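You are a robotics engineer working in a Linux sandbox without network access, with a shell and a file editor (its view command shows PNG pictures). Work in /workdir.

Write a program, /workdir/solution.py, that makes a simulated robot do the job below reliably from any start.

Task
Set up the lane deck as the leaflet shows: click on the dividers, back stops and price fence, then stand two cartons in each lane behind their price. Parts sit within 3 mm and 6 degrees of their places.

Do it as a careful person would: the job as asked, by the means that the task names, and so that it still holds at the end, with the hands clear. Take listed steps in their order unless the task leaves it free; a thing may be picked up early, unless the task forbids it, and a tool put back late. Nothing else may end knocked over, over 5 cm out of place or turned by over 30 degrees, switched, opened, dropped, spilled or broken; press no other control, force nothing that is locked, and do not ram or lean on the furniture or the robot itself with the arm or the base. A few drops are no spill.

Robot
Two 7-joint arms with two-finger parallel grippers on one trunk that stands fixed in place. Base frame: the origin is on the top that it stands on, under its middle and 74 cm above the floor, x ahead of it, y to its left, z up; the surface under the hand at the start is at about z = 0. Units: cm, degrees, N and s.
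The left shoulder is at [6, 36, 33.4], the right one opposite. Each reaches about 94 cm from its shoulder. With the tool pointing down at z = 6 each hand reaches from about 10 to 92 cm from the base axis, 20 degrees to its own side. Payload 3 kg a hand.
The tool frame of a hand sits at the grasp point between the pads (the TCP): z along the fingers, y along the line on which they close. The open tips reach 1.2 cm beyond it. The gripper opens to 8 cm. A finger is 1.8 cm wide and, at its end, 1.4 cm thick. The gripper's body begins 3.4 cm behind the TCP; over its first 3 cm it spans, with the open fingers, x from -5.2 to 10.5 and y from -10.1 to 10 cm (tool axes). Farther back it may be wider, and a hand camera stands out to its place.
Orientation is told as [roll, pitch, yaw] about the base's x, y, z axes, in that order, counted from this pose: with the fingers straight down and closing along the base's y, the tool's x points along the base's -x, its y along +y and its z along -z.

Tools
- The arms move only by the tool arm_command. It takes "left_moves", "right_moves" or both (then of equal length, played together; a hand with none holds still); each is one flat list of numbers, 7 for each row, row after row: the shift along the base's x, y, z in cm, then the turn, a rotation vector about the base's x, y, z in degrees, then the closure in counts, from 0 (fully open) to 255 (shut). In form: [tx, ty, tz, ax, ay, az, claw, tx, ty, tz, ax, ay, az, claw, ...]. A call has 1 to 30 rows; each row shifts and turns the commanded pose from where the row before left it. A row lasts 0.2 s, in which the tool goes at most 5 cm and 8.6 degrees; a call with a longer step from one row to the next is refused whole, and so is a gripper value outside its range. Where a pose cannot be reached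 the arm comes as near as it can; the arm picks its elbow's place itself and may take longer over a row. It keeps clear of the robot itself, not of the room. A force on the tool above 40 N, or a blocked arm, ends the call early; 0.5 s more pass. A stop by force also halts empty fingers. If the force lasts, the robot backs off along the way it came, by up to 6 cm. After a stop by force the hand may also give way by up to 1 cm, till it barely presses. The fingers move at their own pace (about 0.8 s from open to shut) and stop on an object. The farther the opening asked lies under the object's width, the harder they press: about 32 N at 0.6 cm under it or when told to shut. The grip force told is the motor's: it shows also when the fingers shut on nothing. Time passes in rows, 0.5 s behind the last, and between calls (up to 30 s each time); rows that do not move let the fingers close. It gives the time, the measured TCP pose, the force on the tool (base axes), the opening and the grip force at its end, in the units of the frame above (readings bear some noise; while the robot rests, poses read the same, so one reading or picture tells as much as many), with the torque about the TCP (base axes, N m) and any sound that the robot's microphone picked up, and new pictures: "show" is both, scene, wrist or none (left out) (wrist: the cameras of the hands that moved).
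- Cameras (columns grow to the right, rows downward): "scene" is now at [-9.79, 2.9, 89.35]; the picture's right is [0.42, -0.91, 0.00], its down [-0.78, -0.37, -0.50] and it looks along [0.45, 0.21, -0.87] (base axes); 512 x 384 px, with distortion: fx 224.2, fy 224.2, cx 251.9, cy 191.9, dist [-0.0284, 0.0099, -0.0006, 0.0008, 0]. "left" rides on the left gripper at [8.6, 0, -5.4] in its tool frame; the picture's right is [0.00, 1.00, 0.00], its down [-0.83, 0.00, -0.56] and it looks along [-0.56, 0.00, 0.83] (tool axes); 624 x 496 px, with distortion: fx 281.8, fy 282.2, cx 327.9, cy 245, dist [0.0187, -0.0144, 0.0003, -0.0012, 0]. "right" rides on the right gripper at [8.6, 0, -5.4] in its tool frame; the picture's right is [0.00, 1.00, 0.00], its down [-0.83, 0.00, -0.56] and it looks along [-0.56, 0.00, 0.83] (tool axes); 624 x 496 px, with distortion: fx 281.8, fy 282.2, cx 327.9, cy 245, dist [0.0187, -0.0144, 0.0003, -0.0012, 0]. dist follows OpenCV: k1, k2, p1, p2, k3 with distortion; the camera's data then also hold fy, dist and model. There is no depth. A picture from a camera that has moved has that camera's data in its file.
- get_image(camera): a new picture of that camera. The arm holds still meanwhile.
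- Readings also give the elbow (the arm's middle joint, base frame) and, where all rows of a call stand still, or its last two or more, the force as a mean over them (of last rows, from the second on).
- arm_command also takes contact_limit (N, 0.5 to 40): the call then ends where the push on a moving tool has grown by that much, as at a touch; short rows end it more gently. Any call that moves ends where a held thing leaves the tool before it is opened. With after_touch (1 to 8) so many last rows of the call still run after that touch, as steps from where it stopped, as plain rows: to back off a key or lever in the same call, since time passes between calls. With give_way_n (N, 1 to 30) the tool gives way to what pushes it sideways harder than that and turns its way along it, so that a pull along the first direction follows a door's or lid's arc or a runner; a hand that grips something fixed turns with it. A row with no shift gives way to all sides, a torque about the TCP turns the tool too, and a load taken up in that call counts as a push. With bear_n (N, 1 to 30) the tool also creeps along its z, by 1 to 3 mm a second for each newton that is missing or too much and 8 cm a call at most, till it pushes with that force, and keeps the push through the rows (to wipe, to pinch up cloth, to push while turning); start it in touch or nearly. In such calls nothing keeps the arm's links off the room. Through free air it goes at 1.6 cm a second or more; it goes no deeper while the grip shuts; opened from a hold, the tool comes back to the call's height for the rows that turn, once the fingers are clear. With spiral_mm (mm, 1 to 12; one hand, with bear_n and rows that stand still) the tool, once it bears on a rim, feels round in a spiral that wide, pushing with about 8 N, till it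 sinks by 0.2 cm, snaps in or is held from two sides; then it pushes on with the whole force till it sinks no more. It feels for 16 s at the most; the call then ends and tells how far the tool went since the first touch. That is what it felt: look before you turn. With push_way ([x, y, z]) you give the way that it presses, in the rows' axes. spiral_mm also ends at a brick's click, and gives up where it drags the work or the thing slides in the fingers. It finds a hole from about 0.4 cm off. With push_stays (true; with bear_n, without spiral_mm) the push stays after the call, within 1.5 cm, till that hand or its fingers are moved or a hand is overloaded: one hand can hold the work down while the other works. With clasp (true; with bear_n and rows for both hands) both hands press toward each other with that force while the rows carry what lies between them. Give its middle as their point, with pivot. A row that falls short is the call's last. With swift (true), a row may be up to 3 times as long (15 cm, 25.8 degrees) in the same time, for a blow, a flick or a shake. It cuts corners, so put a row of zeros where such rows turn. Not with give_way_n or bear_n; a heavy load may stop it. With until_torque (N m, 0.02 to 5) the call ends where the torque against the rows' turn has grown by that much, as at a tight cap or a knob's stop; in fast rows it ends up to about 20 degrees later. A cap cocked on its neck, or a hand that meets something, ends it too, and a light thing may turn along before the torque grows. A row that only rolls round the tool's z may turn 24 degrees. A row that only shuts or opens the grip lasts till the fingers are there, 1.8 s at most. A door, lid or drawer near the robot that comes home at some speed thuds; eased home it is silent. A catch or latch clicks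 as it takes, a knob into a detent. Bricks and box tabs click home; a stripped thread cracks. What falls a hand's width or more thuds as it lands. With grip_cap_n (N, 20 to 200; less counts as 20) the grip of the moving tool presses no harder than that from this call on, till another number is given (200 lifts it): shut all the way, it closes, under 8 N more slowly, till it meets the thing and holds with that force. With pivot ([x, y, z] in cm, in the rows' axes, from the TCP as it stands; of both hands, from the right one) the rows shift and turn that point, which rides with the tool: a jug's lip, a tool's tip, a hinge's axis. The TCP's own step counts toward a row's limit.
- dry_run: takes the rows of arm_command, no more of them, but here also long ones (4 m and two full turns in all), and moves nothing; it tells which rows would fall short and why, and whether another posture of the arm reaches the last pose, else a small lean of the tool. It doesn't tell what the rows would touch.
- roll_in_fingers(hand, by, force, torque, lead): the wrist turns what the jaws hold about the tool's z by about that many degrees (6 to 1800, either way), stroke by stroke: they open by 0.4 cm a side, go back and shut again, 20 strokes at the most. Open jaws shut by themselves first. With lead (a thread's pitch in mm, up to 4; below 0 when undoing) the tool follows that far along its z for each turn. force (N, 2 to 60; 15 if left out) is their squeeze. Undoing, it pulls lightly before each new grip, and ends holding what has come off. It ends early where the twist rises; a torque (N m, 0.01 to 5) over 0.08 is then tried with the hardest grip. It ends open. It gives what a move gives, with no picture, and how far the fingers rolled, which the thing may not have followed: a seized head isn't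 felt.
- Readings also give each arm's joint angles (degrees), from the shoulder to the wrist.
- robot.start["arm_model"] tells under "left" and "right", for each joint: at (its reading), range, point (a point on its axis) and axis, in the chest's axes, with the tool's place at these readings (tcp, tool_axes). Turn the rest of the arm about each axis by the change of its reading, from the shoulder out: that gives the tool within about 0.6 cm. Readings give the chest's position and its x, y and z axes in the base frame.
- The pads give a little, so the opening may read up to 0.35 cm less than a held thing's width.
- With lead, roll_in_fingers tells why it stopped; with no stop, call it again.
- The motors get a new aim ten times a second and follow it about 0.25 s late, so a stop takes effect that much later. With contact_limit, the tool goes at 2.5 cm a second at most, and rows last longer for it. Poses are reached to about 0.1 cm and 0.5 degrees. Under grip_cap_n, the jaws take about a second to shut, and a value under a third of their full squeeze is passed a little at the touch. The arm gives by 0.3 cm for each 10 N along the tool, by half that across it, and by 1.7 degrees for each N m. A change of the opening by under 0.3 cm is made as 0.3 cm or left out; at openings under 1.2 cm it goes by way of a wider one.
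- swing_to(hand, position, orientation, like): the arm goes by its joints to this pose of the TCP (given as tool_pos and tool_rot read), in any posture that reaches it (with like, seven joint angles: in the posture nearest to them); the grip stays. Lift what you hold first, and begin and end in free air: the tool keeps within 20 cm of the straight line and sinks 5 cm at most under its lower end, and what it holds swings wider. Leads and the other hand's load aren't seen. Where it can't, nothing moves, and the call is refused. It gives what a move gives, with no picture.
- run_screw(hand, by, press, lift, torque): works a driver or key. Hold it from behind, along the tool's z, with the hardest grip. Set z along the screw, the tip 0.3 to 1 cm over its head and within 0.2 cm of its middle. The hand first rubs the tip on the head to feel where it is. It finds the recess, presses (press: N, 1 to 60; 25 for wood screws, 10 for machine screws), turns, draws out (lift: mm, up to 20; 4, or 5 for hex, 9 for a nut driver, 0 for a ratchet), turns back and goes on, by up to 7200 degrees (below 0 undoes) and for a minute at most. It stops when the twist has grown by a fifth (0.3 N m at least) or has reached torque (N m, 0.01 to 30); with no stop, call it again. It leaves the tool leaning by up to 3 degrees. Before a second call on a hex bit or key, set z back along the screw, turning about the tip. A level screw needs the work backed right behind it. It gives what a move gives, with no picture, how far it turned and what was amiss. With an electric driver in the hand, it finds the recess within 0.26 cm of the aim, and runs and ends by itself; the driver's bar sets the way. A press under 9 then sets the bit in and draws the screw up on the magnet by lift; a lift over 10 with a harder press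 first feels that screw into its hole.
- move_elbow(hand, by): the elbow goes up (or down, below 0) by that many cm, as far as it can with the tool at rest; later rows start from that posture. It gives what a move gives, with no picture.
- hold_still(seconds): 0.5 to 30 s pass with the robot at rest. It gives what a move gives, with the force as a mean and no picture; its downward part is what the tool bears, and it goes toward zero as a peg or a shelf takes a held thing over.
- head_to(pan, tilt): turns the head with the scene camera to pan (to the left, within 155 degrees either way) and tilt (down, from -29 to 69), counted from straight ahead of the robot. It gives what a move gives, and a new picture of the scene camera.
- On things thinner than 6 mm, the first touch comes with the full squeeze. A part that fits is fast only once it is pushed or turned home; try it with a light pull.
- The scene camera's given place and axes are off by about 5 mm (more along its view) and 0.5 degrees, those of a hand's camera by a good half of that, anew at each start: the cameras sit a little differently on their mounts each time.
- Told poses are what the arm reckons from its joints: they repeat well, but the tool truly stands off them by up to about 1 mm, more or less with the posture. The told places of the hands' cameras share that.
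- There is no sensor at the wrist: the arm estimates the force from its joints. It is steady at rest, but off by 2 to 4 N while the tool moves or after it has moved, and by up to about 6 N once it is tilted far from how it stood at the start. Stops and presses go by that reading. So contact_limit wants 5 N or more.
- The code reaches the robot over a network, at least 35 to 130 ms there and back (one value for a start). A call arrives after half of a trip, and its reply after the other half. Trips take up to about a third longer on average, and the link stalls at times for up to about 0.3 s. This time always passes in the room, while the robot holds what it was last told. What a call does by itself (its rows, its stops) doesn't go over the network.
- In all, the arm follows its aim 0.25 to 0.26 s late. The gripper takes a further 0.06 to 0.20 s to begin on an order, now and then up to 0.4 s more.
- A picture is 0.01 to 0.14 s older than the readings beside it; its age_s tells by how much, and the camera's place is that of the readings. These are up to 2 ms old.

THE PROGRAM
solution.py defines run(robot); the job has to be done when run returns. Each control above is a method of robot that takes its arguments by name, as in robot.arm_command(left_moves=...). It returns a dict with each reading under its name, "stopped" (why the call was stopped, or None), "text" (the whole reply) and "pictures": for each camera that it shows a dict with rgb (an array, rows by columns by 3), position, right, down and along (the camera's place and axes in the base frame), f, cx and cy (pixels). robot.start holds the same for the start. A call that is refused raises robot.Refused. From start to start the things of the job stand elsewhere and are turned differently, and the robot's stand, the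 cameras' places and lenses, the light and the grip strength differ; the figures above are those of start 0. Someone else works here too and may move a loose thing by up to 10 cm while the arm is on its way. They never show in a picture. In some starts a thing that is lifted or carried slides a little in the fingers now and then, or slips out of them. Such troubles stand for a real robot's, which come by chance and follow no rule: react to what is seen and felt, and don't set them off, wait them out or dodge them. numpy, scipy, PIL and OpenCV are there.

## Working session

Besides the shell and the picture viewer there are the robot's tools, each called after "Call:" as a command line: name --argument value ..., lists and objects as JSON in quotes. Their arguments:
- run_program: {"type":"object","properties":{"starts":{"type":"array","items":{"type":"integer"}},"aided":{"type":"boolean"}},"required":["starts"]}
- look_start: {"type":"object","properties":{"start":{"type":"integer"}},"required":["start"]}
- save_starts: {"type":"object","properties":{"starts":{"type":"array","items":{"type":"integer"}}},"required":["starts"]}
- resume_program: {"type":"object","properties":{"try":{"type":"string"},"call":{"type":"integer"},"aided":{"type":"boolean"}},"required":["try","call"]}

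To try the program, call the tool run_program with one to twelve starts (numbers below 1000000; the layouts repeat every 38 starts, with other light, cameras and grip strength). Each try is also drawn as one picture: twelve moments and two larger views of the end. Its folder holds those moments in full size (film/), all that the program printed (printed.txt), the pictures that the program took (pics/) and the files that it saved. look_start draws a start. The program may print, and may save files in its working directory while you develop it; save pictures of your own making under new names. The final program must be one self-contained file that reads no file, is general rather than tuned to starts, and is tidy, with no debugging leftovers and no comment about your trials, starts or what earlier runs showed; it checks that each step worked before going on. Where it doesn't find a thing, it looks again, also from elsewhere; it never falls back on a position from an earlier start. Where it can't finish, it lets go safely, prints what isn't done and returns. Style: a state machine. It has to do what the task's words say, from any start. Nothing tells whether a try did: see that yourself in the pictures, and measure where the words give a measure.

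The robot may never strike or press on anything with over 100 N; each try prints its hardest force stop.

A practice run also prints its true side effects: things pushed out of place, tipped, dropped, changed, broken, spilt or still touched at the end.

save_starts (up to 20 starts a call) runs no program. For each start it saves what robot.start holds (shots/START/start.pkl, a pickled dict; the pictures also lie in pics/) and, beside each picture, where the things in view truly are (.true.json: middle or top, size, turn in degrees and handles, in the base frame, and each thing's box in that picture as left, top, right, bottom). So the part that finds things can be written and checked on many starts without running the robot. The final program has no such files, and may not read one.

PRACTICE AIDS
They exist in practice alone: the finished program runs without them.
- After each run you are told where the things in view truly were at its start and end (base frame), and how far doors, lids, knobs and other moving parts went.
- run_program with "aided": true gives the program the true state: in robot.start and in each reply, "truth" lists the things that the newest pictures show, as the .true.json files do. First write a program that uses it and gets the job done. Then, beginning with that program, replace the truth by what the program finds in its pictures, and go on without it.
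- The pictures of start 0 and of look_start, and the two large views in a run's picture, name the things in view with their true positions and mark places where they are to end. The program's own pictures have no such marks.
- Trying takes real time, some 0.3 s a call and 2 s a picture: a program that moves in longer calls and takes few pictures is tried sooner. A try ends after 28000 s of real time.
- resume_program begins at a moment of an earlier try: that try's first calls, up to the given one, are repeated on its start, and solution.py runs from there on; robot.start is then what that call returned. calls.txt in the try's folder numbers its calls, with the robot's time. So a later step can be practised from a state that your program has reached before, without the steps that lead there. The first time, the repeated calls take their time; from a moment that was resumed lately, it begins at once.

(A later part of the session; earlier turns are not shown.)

```bash
cd /workdir && sh build.sh && wc -l src/*.py && cat build.sh && cat src/a_geometry.py && cat src/b_deck.py
```

```text
1937 solution.py
   93 src/a_geometry.py
  175 src/b_deck.py
   78 src/c_shapes.py
  495 src/c_sight.py
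  275 src/d_arm.py
  331 src/e_plan.py
  426 src/f_job.py
 1873 total
cd /workdir; cat src/a_geometry.py src/b_deck.py src/c_shapes.py src/c_sight.py src/d_arm.py src/e_plan.py src/f_job.py > solution.py
if [ "$1" != final ]; then cat dev/hooks.py >> solution.py; fi
python3 -m py_compile solution.py && wc -l solution.py
"""Sets up the lane deck: dividers, back stops and price fence, then the rear and the front cartons.

Lengths are in cm, angles in degrees and poses are 4 x 4 matrices. The deck's frame has its origin on
the table under the middle of the studs, x from the fence to the back stops and y to the left.
"""
import itertools
import math

import cv2
import numpy as np
from scipy.optimize import least_squares
from scipy.spatial import ConvexHull
from scipy.spatial.transform import Rotation


# ---------------------------------------------------------------------------------------- geometry

X, Y, Z = np.eye(3)


def pose(position=(0, 0, 0), rotation=np.eye(3)):
    result = np.eye(4)
    result[:3, :3], result[:3, 3] = rotation, position
    return result


def shift(x=0.0, y=0.0, z=0.0):
    return pose((x, y, z))


def spin(x=0.0, y=0.0, z=0.0):
    """The turn by a rotation vector."""
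    return pose(rotation=Rotation.from_rotvec((x, y, z), degrees=True).as_matrix())


def nudge(step):
    """The pose given by a shift and a rotation vector."""
    return shift(*step[:3]) @ spin(*step[3:])


def step_between(first, second):
    """The shift and the rotation vector from one pose to another, in their parent's axes."""
    turn = Rotation.from_matrix(second[:3, :3] @ first[:3, :3].T).as_rotvec(degrees=True)
    return np.r_[second[:3, 3] - first[:3, 3], turn]


def apart(first, second):
    """The distance and the angle between two poses."""
    step = step_between(first, second)
    return np.linalg.norm(step[:3]), np.linalg.norm(step[3:])


def inverse(frame):
    return np.linalg.inv(frame)


def moved(frame, points):
    return np.asarray(points, float) @ frame[:3, :3].T + frame[:3, 3]


def unit(vectors):
    return vectors / np.maximum(np.linalg.norm(vectors, axis=-1, keepdims=True), 1e-9)


def wrap(angle, middle=0.0):
    return (angle - middle + 180) % 360 - 180 + middle


def box(x0, x1, y0, y1, z0, z1):
    """A box, as the matrix that maps the cube from -1 to 1 onto it."""
    low, high = np.array([x0, y0, z0], float), np.array([x1, y1, z1], float)
    return pose((low + high) / 2, np.diag(np.abs(high - low) / 2))


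CUBE = np.array(list(itertools.product((-1.0, 1.0), repeat=3)))


def clearance(bodies, obstacles, far=3.0):
    """For each body, a row of boxes, its least gap to the obstacles (boxes), by separating axes."""
    bodies = np.asarray(bodies)
    obstacles = np.broadcast_to(obstacles, (len(bodies),) + np.shape(obstacles)[-3:])
    reach = [np.abs(boxes[..., :3, :3]).sum(-1) for boxes in (bodies, obstacles)]
    offset = np.abs(bodies[:, :, None, :3, 3] - obstacles[:, None, :, :3, 3])
    body, i, j = np.nonzero((offset - reach[0][:, :, None] - reach[1][:, None]).max(-1) < far)
    first, second = bodies[body, i, :3], obstacles[body, j, :3]
    a, b = (unit(boxes[..., :3].transpose(0, 2, 1)) for boxes in (first, second))
    axes = np.concatenate([a, b, unit(np.cross(a[:, :, None], b[:, None]).reshape(-1, 9, 3))], axis=1)
    gaps = np.abs(axes @ (first - second)[..., 3:])[..., 0]
    gaps -= np.abs(axes @ first[..., :3]).sum(-1) + np.abs(axes @ second[..., :3]).sum(-1)
    gaps[np.linalg.norm(axes, axis=-1) < 0.5] = -np.inf
    least = np.full(len(bodies), far)
    np.minimum.at(least, body, gaps.max(axis=1))
    return least


# ---------------------------------------------------------------------------------------- the deck

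LANES = (('rose soap', 2.8, 8.5), ('air freshener', 3.2, 7.8), ('flush block', 3.6, 7.0), ('moth ball', 3.0, 7.4))
LANE_WIDTH, LANE_FRONT, LANE_PLAY = 7.7, -6.8, 0.8
LANE_Y = [LANE_WIDTH * (1.5 - lane) for lane in range(len(LANES))]
DIVIDER_Y = [LANE_WIDTH * (2 - line_number) for line_number in range(len(LANES) + 1)]
STOP_X = [LANE_FRONT + 2 * depth + LANE_PLAY + 1.3 for _, depth, _ in LANES]
FENCE_X = -7.6
DECK_TOP, STUD_HEIGHT = 1.4, 0.72
DECK_BOX = box(-9.3, 7.4, -17.8, 17.8, 0, DECK_TOP)
STUDS = np.array([(FENCE_X, y, DECK_TOP) for y in (13, -13)]
                 + [(x, y, DECK_TOP) for y in DIVIDER_Y for x in (-5, 5)]
                 + [(x, y + side, DECK_TOP) for x, y in zip(STOP_X, LANE_Y) for side in (1.2, -1.2)])
STUD_OUTLINE = np.array([(radius * math.cos(angle), radius * math.sin(angle), height)
                         for radius, height in ((0.3, 0), (0.3, 0.42), (0.13, STUD_HEIGHT))
                         for angle in np.arange(16) * math.pi / 8])
STUD_MIDDLE = np.array([0, 0, 0.3])


# ---------------------------------------------------------------------------------------- pictures

class View:
    """A picture freed of distortion, with the pose of its camera."""

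    def __init__(self, picture, mount=np.eye(4), hand=()):
        self.focal = np.array([picture['f'], picture.get('fy', picture['f'])])
        self.centre = np.array([picture['cx'], picture['cy']])
        lens = np.array([[self.focal[0], 0, self.centre[0]], [0, self.focal[1], self.centre[1]], [0, 0, 1]])
        self.size = picture['rgb'].shape[1::-1]
        maps = cv2.initUndistortRectifyMap(lens, np.array(picture.get('dist', [0.0] * 5), float), None, lens,
                                           self.size, cv2.CV_32FC1)
        self.rgb = cv2.remap(np.uint8(picture['rgb']), *maps, cv2.INTER_CUBIC, borderMode=cv2.BORDER_REPLICATE)
        axes = Rotation.from_matrix(np.array([picture['right'], picture['down'], picture['along']]).T)
        self.told = pose(picture['position'], axes.as_matrix())
        self.frame = self.told @ mount
        self.free = np.zeros(self.size[::-1], np.float32)
        self.free[5:-5, 5:-5] = 1
        for part in hand:
            self.fill(self.free, moved(part, CUBE), 0)
        self.free = cv2.erode(self.free, np.ones((5, 5)))

    @property
    def eye(self):
        return self.frame[:3, 3]

    def project(self, points, frame=None):
        frame = self.frame if frame is None else frame
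        local = (points - frame[:3, 3]) @ frame[:3, :3]
        return local[..., :2] / np.maximum(local[..., 2:], 0.2) * self.focal + self.centre

    def rays(self, pixels):
        flat = (pixels - self.centre) / self.focal
        return np.concatenate([flat, np.ones_like(flat[..., :1])], -1) @ self.frame[:3, :3].T

    def on_level(self, pixels, height):
        rays = self.rays(pixels)
        return self.eye + rays * (height - self.eye[2]) / np.minimum(rays[..., 2:], -1e-3)

    def colours(self, pixels):
        return sample(self.classes, pixels) / np.float32(255)

    def fill(self, image, points, value):
        """Paints the outline of a convex body."""
        corners = np.clip(self.project(points), -20000, 20000)
        cv2.fillConvexPoly(image, cv2.convexHull(np.int32(np.round(corners * 16))), value, shift=4)


def sample(image, pixels):
    """The image at these pixels, interpolated, and zero outside it."""
    flat = np.float32(pixels).reshape(-1, 2)
    padded = np.resize(flat, (len(flat) // 256 + 1, 256, 2)) if len(flat) else np.zeros((1, 1, 2), np.float32)
    values = cv2.remap(image, padded, None, cv2.INTER_LINEAR)
    return values.reshape(-1, *image.shape[2:])[:len(flat)].reshape(pixels.shape[:-1] + image.shape[2:])


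def grid(xs, ys, zs):
    return np.stack(np.meshgrid(xs, ys, zs, indexing='ij'), -1)


def blur(image, sigma):
    return cv2.GaussianBlur(image, (0, 0), sigma)


def blueness(view):
    return np.log((np.float32(view.rgb[..., 2]) + 12) / (np.float32(view.rgb[..., 0]) + 12))


def find_deck(view):
    """The deck's rough pose: a blue plate with the table all round it."""
    cell = 0.5
    points = grid(np.arange(-10, 85, cell), np.arange(-70, 95, cell), [DECK_TOP])[:, :, 0]
    pixels = view.project(points)
    blue = sample(blueness(view), pixels) * sample(view.free, pixels)
    patch = grid(*[np.arange(-24, 24.1, cell)] * 2, [0])[:, :, 0]
    best, found = 0.6, None
    for yaw in range(-30, 31, 2):
        outside = (np.abs(moved(spin(z=-yaw), patch)) - np.diag(DECK_BOX)[:3]).max(-1, where=[True, True, False], initial=-9)
        plate, table = outside < 0, (outside > 0) & (outside < 3)
        match = cv2.matchTemplate(blue, np.float32(plate), cv2.TM_CCOEFF_NORMED, mask=np.float32(plate | table))
        match[~np.isfinite(match) | (match > 1)] = 0
        at = np.unravel_index(match.argmax(), match.shape)
        if match[at] > best:
            middle = points[at[0] + len(patch) // 2, at[1] + len(patch) // 2]
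            best, found = match[at], shift(*middle[:2]) @ spin(z=yaw) @ shift(*-DECK_BOX[:2, 3])
    return found


def align_deck(view, deck):
    """The deck's pose near a rough one at which its studs fall on the pale spots, or None."""
    cell = 0.1
    pixels = view.project(moved(deck, grid(np.arange(-16, 16, cell), np.arange(-24, 24, cell), [DECK_TOP + 0.3])[:, :, 0]))
    blue = sample(blueness(view), pixels)
    spots = np.clip(blur(blue, 7) - blur(blue, 2), -0.05, 0.1) * sample(view.free, pixels)
    moves = grid(np.arange(-35, 36), np.arange(-35, 36), [0]).reshape(-1, 3)[:, :2]
    best, found = 0.025, None
    for yaw in np.arange(-7, 7.1, 0.5):
        cells = np.int32(np.round((moved(spin(z=yaw), STUDS)[:, :2] + (16, 24)) / cell))[None] + moves[:, None]
        match = spots[cells[..., 0], cells[..., 1]].mean(1)
        if match.max() > best:
            best, found = match.max(), deck @ shift(*moves[match.argmax()] * cell) @ spin(z=yaw)
    return found


def find_studs(view, deck, studs, reach):
    """Those of the studs that show within so many cm of where they are expected, and their pixels."""
    pale = np.float32(view.rgb[..., 0]) - view.rgb[..., 2]
    found, pixels = [], []
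    for stud in studs:
        middle = moved(deck, stud + STUD_MIDDLE)
        expected, outline = view.project(middle), view.project(moved(deck, stud + STUD_OUTLINE))
        half = int(np.abs(outline - expected).max()) + 4
        search = int(reach * view.focal[0] / np.linalg.norm(middle - view.eye)) + 2
        corner = np.int32(np.round(expected)) - half
        (left, top), (right, bottom) = corner - search, corner + 2 * half + search + 1
        if min(left, top) < 0 or right > view.size[0] or bottom > view.size[1] or not view.free[top:bottom, left:right].all():
            continue
        fine = np.zeros((8 * half + 4,) * 2, np.float32)
        cv2.fillConvexPoly(fine, cv2.convexHull(np.int32(np.round(((outline - corner) * 4 + 1.5) * 16))), 1, shift=4)
        template = blur(cv2.resize(fine, None, fx=0.25, fy=0.25, interpolation=cv2.INTER_AREA), 1)
        match = cv2.matchTemplate(pale[top:bottom, left:right], template, cv2.TM_CCOEFF_NORMED)
        row, column = np.unravel_index(match.argmax(), match.shape)
        if match.max() > 0.7 and 0 < min(row, column) and max(row, column) < 2 * search:
            peak = [(a - c) / (a - 2 * b + c) / 2 for a, b, c in (match[row, column - 1:column + 2], match[row - 1:row + 2, column])]
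            found.append(stud + STUD_MIDDLE)
            pixels.append(expected + (column - search, row - search) + peak)
    return np.reshape(found, (-1, 3)), np.reshape(pixels, (-1, 2))


def calibrate(views, deck):
    """From each hand's views of the studs: the deck's pose, and how each camera sits off its told pose."""
    sightings = []
    for hand, own_views in enumerate(views):
        for view in own_views:
            near = align_deck(view, deck)
            studs, pixels = find_studs(view, near, STUDS, 0.3) if near is not None else ((), ())
            if len(studs) >= 8:
                sightings.append((hand, view, studs, pixels))
    if any(sum(seen[0] == hand for seen in sightings) < 3 for hand in range(len(views))):
        return None

    def unpack(values):
        steps = values[3:].reshape(-1, 6)
        return deck @ shift(*values[:2]) @ spin(z=values[2]), steps[:len(views)], steps[len(views):]

    def errors(values):
        placed, mounts, slack = unpack(values)
        misses = [view.project(moved(placed, studs), view.told @ nudge(mounts[hand] + own)) - pixels
                  for (hand, view, studs, pixels), own in zip(sightings, slack)]
        return np.concatenate([part.ravel() for part in (*misses, slack * np.repeat([8, 5], 3), mounts * 0.6)])

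    fit = least_squares(errors, np.zeros(3 + 6 * (len(views) + len(sightings))), loss='soft_l1', f_scale=0.4)
    placed, mounts, _ = unpack(fit.x)
    return (placed, [nudge(mount) for mount in mounts]) if np.median(np.abs(fit.fun)) < 0.5 else None
```

```bash
cd /workdir && cat src/c_shapes.py && cat src/d_arm.py
```

```text
# ---------------------------------------------------------------------------------------- the parts

def prism(outline, half_width):
    """The corners of a body with this outline in x and z."""
    return np.array([(x, y, z) for x, z in outline for y in (-half_width, half_width)], float)


def block(x0, x1, half_width, top):
    return prism([(x0, 0), (x1, 0), (x1, top), (x0, top)], half_width)


class Shape:
    """A body made of convex pieces, with points spread over its faces and along its edges."""

    def __init__(self, *pieces):
        self.pieces, self.corners = pieces, np.concatenate(pieces)
        self.boxes = np.array([box(*np.c_[piece.min(0), piece.max(0)].ravel()) for piece in pieces])
        self.middle = (self.corners.min(0) + self.corners.max(0)) / 2
        self.radius = np.linalg.norm(self.corners - self.middle, axis=1).max()
        self.planes = [np.unique(ConvexHull(piece).equations.round(6), axis=0) for piece in pieces]
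        edges, faces = [], []
        for piece, planes in zip(pieces, self.planes):
            on_plane = np.abs(planes[:, :3] @ piece.T + planes[:, 3:]) < 1e-4
            for a, b in itertools.combinations(range(len(planes)), 2):
                ends = piece[on_plane[a] & on_plane[b]]
                if len(ends) == 2 and planes[a, :3] @ planes[b, :3] < 0.8:
                    count = min(math.ceil(np.linalg.norm(ends[1] - ends[0]) / 0.3), 50)
                    edges += [(point, unit(ends[1] - ends[0]), planes[a, :3], planes[b, :3])
                              for point in np.linspace(*ends, 2 * count + 1)[1::2]]
            for plane, corners in zip(planes, on_plane):
                faces += [(point, plane[:3]) for point in self.spread(piece[corners], plane[:3])]
        edges, faces = np.array(edges), np.array(faces)
        covered = [self.depth(edges[:, 0] + 0.02 * (edges[:, 2 + side] - edges[:, 3 - side] * lean)) > 0
                   for side in (0, 1) for lean in (-1, 1)]
        self.edges = edges[~(covered[0] | covered[1] | covered[3])]
        self.faces = faces[self.depth(faces[:, 0] + 0.02 * faces[:, 1]) < 0]

    @staticmethod
    def spread(corners, normal, pitch=0.55):
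        across = unit(np.cross(normal, np.eye(3)[np.abs(normal).argmin()]))
        axes = np.array([across, np.cross(normal, across)])
        flat = (corners - corners[0]) @ axes.T
        steps = [np.linspace(low, high, 2 * max(1, round((high - low) / pitch)) + 1)[1::2]
                 for low, high in zip(flat.min(0), flat.max(0))]
        points = grid(*steps, [0]).reshape(-1, 3)[:, :2]
        sides = ConvexHull(flat).equations
        return corners[0] + points[(points @ sides[:, :2].T + sides[:, 2]).max(1) < 0] @ axes

    def depth(self, points):
        """How far inside the body the points lie; below zero outside it."""
        return np.max([-(points @ planes[:, :3].T + planes[:, 3]).max(-1) for planes in self.planes], axis=0)

    def hit(self, frame, eye, rays):
        """At what multiple of each ray from the eye the body in this pose is met (inf: never)."""
        eye, rays = (eye - frame[:3, 3]) @ frame[:3, :3], rays @ frame[:3, :3]
        nearest = np.full(rays.shape[:-1], np.inf)
        for planes in self.planes:
            slope = rays @ planes[:, :3].T + 1e-12
            cross = -(planes[:, :3] @ eye + planes[:, 3]) / slope
            enter, leave = np.where(slope < 0, cross, 0).max(-1), np.where(slope > 0, cross, np.inf).min(-1)
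            nearest = np.where(enter < leave, np.minimum(nearest, enter), nearest)
        return nearest


def rounded_blade(half_length, top, radius):
    arc = [(half_length - radius + radius * math.cos(angle), top - radius + radius * math.sin(angle))
           for angle in np.radians([0, 30, 60, 90])]
    return [(side * x, z) for x, z in [(half_length, FOOT), *arc] for side in (1, -1)]


FOOT, CARTON_WIDTH = 0.85, 5.5
DIVIDER_SHAPE = Shape(block(-6.2, 6.2, 0.8, FOOT), prism(rounded_blade(6.0, 4.0, 0.8), 0.15))
STOP_SHAPE = Shape(block(-1.3, -0.9, 2.1, 5.6), block(-0.9, 1.3, 2.1, FOOT),
                   prism([(-0.9, FOOT), (1.1, FOOT), (-0.9, 3.5)], 0.175))
FENCE_SHAPE = Shape(block(-0.8, -0.5, 16.3, 3.4), block(-0.5, 0.8, 16.3, FOOT))
CARTON_SHAPES = [Shape(block(-depth / 2, depth / 2, CARTON_WIDTH / 2, height)) for _, depth, height in LANES]


# ---------------------------------------------------------------------------------------- the arms

TOOL_DOWN = np.diag([-1.0, 1.0, -1.0, 1.0])
CAMERA_ON_TOOL = pose((8.6, 0, -5.4), unit(np.array([[0, 1, 0], [-0.83, 0, -0.56], [-0.56, 0, 0.83]])).T)
FULL_OPENING = 8.0
HAND_BODY = np.array([
    box(-2.1, 2.1, -10.4, 10.4, -10.3, -3.3),       # palm
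    box(-5.4, 3.3, -2.0, 2.0, -10.3, -4.2),         # block beside the palm
    box(7.3, 11.5, -2.4, 2.4, -8.5, -4.4),          # camera
    box(2.0, 8.0, -1.2, 1.2, -10.3, -6.0),          # its stalk
    box(-5.5, 5.5, -5.5, 5.5, -29.0, -10.3)])       # flange and wrist


def finger_boxes(opening):
    half = opening / 2
    return np.array([box(-wide, wide, side * (half + inner), side * (half + outer), *span)
                     for side in (1, -1)
                     for wide, inner, outer, span in ((0.9, 0.0, 1.45, (0.0, 1.25)), (1.0, 0.0, 1.85, (-1.0, 0.0)),
                                                      (1.1, 0.1, 2.6, (-3.4, -1.0)))])


def hand_boxes(opening):
    return np.concatenate([finger_boxes(opening), HAND_BODY])


def tool_pose(position, roll_pitch_yaw):
    return pose(position, Rotation.from_euler('xyz', roll_pitch_yaw, degrees=True).as_matrix()) @ TOOL_DOWN


def yaw_and_lean(tools):
    """Splits tool orientations into a turn about the vertical and a lean (rotation vector) before it."""
    quaternion = Rotation.from_matrix((tools @ TOOL_DOWN)[..., :3, :3]).as_quat()
    yaw = 2 * np.degrees(np.arctan2(quaternion[..., 2], quaternion[..., 3]))
    upright = Rotation.from_rotvec(np.multiply.outer(yaw, (0, 0, 1)), degrees=True)
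    return yaw, (upright.inv() * Rotation.from_quat(quaternion)).as_rotvec(degrees=True)


class Chain:
    """The kinematics of one arm."""

    def __init__(self, model, start):
        chest = pose(start['chest position'], np.array(start['chest axes']).T)
        self.zero, self.limits = np.array(model['at']), np.array(model['range'])
        self.points = moved(chest, model['point'])
        self.axes = unit(np.array(model['axis']) @ chest[:3, :3].T)
        self.tool = chest @ pose(model['tcp'], np.array(model['tool_axes']).T)
        self.shoulder = self.points[0]
        self.sense = np.sign(self.axes[0, 2])

    def forward(self, joints):
        """The tool's pose and the joints' points and axes, for rows of joint angles."""
        angles = np.radians(joints - self.zero)[..., None, None]
        turn, place = np.eye(3), np.zeros((len(joints), 3))
        points, axes = [], []
        for index, (point, axis) in enumerate(zip(self.points, self.axes)):
            cross = np.cross(np.eye(3), axis)
            points.append(place + turn @ point)
            turn = turn @ (np.eye(3) + np.sin(angles[:, index]) * cross + (1 - np.cos(angles[:, index])) * (cross @ cross))
            place = points[-1] - turn @ point
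            axes.append(turn @ axis)
        frames = np.tile(np.eye(4), (len(joints), 1, 1))
        frames[:, :3, :3], frames[:, :3, 3] = turn, place
        return frames @ self.tool, np.stack(points, 1), np.stack(axes, 1)

    def bearing(self, tools):
        """The direction from the shoulder to the wrist."""
        wrist = tools[..., :3, 3] - 20 * tools[..., :3, 2] - self.shoulder
        return np.degrees(np.arctan2(wrist[..., 1], wrist[..., 0]))

    def solve(self, tools, seeds=None):
        """Joint angles with the elbow up for these poses, and the strain of each (inf: out of reach)."""
        tools = np.asarray(tools)
        low, high = self.limits[:, 0] + 4, self.limits[:, 1] - 4
        if seeds is None:
            bearing = self.bearing(tools)
            seeds = np.tile([0.0, 15, 0, 120, 0, 45, 0], (len(tools), 1))
            seeds[:, 0] = self.sense * bearing
            seeds[:, 6] = wrap(self.sense * (bearing - yaw_and_lean(tools)[0]), self.limits[6].mean())
        joints = np.clip(seeds, low, high)
        for iteration in range(36):
            reached, points, axes = self.forward(joints)
            turn = Rotation.from_matrix(tools[:, :3, :3] @ reached[:, :3, :3].transpose(0, 2, 1)).as_rotvec()
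            error = np.c_[tools[:, :3, 3] - reached[:, :3, 3], 20 * turn]
            jacobian = np.concatenate([np.cross(axes, reached[:, None, :3, 3] - points), 20 * axes], 2)
            jacobian = np.radians(jacobian.transpose(0, 2, 1))
            pull = 0.5 * (np.clip(joints, low + 6, high - 6) - joints)
            pull[:, 2] -= 0.08 * joints[:, 2]
            pull *= iteration < 30
            rest = error[..., None] - jacobian @ pull[..., None]
            gram = jacobian @ jacobian.transpose(0, 2, 1) + 3e-4 * np.eye(6)
            step = pull + (jacobian.transpose(0, 2, 1) @ np.linalg.solve(gram, rest))[..., 0]
            joints = np.clip(joints + step / np.maximum(1, np.abs(step).max(1, keepdims=True) / 15), low, high)
        margin = np.minimum(joints - low, high - joints)
        margin[:, 3] = np.minimum(2 * margin[:, 3], joints[:, 3] - 35)
        drop = np.maximum(0, self.shoulder[2] + 12 - points[:, 3, 2])
        strain = (np.maximum(0, 1 - margin / 20) ** 2).sum(1) * 3 + (joints[:, 2] / 45) ** 2 + (drop / 8) ** 2
        return joints, np.where((np.linalg.norm(error, axis=1) < 0.05) & (margin[:, 3] >= 0), strain, np.inf)

    def link_boxes(self, joints):
        """Boxes round the upper arm, the forearm and the wrist."""
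        _, points, axes = self.forward(joints)
        wrist_end = points[:, 6] + axes[:, 6] * ((points[:, 5] - points[:, 6]) * axes[:, 6]).sum(1, keepdims=True)
        links = ((points[:, 1], points[:, 3], axes[:, 3], 8.0), (points[:, 3], points[:, 4], axes[:, 3], 8.5),
                 (points[:, 5], wrist_end, axes[:, 5], 6.0))
        boxes = np.tile(np.eye(4), (len(joints), len(links), 1, 1))
        for index, (first, second, across, radius) in enumerate(links):
            along = unit(second - first)
            columns = ((second - first) / 2 + 5.5 * along, radius * across, radius * np.cross(along, across))
            boxes[:, index, :3] = np.stack(columns + ((first + second) / 2,), axis=2)
        return boxes

    def sweep(self, first, second, first_joints, second_joints, pace=3.8):
        """Poses from one to the other, round the shoulder and the way that the wrist can turn."""
        ends = np.array([first, second])
        yaw, lean = yaw_and_lean(ends)
        yaw = wrap(yaw, self.bearing(ends) - self.sense * np.array([first_joints[6], second_joints[6]]))
        way = np.linspace(*ends[:, :3, 3], 400) - self.shoulder
        radius = np.hypot(way[:, :1], way[:, 1:2])
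        way[:, :2] *= np.maximum(1, np.linspace(*np.minimum(radius[[0, -1]], 38), 400) / radius)
        gone = np.r_[0, np.cumsum(np.linalg.norm(np.diff(way, axis=0), axis=1) + 1e-9)]
        turns = np.c_[yaw, lean]
        count = math.ceil(max(gone[-1] / pace, np.linalg.norm(turns[1] - turns[0]) / 7.5, 1))
        places = np.transpose([np.interp(np.linspace(0, gone[-1], count + 1), gone, column) for column in way.T])
        return [shift(*self.shoulder + place) @ spin(z=turn[0]) @ spin(*turn[1:]) @ TOOL_DOWN
                for place, turn in zip(places, np.linspace(*turns, count + 1))][1:]


def raised(frame, height):
    return shift(z=height) @ frame


def line(first, second, pace=3.8):
    """Poses on the straight way from one to the other, one for each row."""
    step = step_between(first, second)
    length, angle = apart(first, second)
    count = math.ceil(max(length / pace, angle / (2 * pace)) - 1e-3)
    return [pose(first[:3, 3] + share * step[:3], (spin(*share * step[3:]) @ first)[:3, :3])
            for share in np.linspace(0, 1, count + 1)[1:]]


class Arm:
    """One arm with its gripper and its camera."""

    def __init__(self, robot, name, readings):
        self.robot, self.name, self.readings = robot, name, readings
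        self.chain = Chain(robot.start['arm_model'][name], robot.start)
        self.side = np.sign(self.chain.shoulder[1])
        self.rest = tool_pose(self.chain.shoulder + (6, 54 * self.side, 6), (0, 0, 70 * self.side))
        self.ready = tool_pose(self.chain.shoulder + (42, -8 * self.side, 10), (0, 0, 0))
        self.aim, self.claw, self.halted = self.tool, 0, False
        self.mount, self.table = np.eye(4), None
        self.partner, self.waiting = None, False

    def read(self, what):
        return np.array(self.readings[f'{self.name}_{what}'], float)

    @property
    def tool(self):
        return tool_pose(self.read('tool_pos'), self.read('tool_rot'))

    @property
    def joints(self):
        return self.read('joint angles')

    @property
    def opening(self):
        return float(self.read('gripper_width'))

    @property
    def parked(self):
        return apart(self.tool, self.rest)[0] < 5

    def boxes(self):
        return np.concatenate([self.tool @ hand_boxes(self.opening), self.chain.link_boxes(self.joints[None])[0]])

    @property
    def keep_out(self):
        """The room that the other arm takes up: its shoulder or, while it waits in a handover, all of it."""
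        shoulder = shift(*self.partner.chain.shoulder[:2]) @ box(-12, 12, -11, 11, 0, 70)
        return [shoulder, *(self.partner.boxes() if self.partner.waiting else ())]

    @property
    def drift(self):
        """How far the joints stand off the posture with the elbow over the hand."""
        joints, strain = self.chain.solve([self.tool])
        return self.joints - joints[0] if np.isfinite(strain[0]) else np.zeros(7)

    def rows(self, path):
        return [value for a, b in zip([self.aim, *path], path) for value in (*step_between(a, b).tolist(), self.claw)]

    def send(self, path, **options):
        """Sends one row for each pose; true if a snap is heard."""
        reply = self.robot.arm_command(**{f'{self.name}_moves': self.rows(path)}, **options)
        self.readings.update(reply)
        fell_short = 'out of reach' in reply['text'] and np.greater(apart(self.tool, path[-1]), (0.3, 2)).any()
        self.halted = bool(reply['stopped']) or fell_short
        self.aim = self.tool if self.halted else path[-1]
        return 'snap' in str(reply.get('heard'))

    def follow(self, path, **options):
        """Goes along the poses through free air; false if the arm was halted on the way."""
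        for at in range(0, len(path), 30):
            self.send(path[at:at + 30], **options)
            if self.halted:
                return False
            # What the arm stands off its aim is made up for in the next rows; small misses would only make it hunt.
            distance, angle = apart(self.aim, self.tool)
            if distance < 0.5 and angle < 1.0 or at + 30 >= len(path):
                self.aim = pose((self.tool if distance > 0.07 else self.aim)[:3, 3], (self.tool if angle > 0.55 else self.aim)[:3, :3])
        return True

    def go(self, target, pace=3.8, **options):
        return self.follow(line(self.aim, target, pace), **options)

    def can_follow(self, path):
        corners = np.unique(np.linspace(0, len(path) - 1, 30).round().astype(int))
        try:
            reply = self.robot.dry_run(**{f'{self.name}_moves': self.rows([path[at] for at in corners])})
        except self.robot.Refused:
            return False
        return 'every row is in reach' in reply['text']

    def set_opening(self, opening):
        """Sets the opening that the fingers go to with the next rows."""
        self.claw = int(np.clip(round(255 * (1 - opening / FULL_OPENING)), 0, 255))

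    def move_fingers(self, opening):
        self.set_opening(opening)
        self.send([self.aim])

    def press(self):
        """From a light touch, pushes down harder and harder; true once a snap is heard."""
        for depth in (0.8, 0.16, 0.16, 0.16):
            heard = self.send(line(self.aim, raised(self.aim, -depth), 0.16))
            if heard or self.halted or self.read('ft_force')[2] > 24:
                break
        self.ease()
        return heard

    def feel_round(self):
        """Bears down in a spiral till the load sinks in; true if a snap is heard."""
        heard = self.send([self.aim] * 3, bear_n=20, spiral_mm=4, push_way=[0, 0, -1])
        self.aim = self.tool
        self.ease()
        return heard

    def ease(self):
        """Takes the downward push off the tool."""
        self.send([raised(self.aim, self.tool[2, 3] - self.aim[2, 3])])

    def raise_elbow(self):
        """Brings the elbow back over the hand, with the tool at rest."""
        sag = self.chain.forward(self.joints[None] - self.drift)[1][0, 3, 2] - self.read('elbow')[2]
        if sag > 2:
            self.readings.update(self.robot.move_elbow(hand=self.name, by=sag))

    def untwist(self):
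        """Swings the joints to their plain posture; this takes free air all round the hand."""
        if np.abs(self.drift).max() > 15:
            try:
                self.readings.update(self.robot.swing_to(
                    hand=self.name, position=self.read('tool_pos').tolist(), orientation=self.read('tool_rot').tolist(),
                    like=(self.joints - self.drift).tolist()))
                self.aim = self.tool
            except self.robot.Refused:
                print(f'the {self.name} arm keeps its posture')

    def picture(self, deck):
        picture = self.robot.get_image(camera=self.name)['pictures'][self.name]
        view = View(picture, self.mount, self.tool @ hand_boxes(self.opening)[:7])
        if self.table is not None:
            classify(view, self.table, deck)
        return view
```

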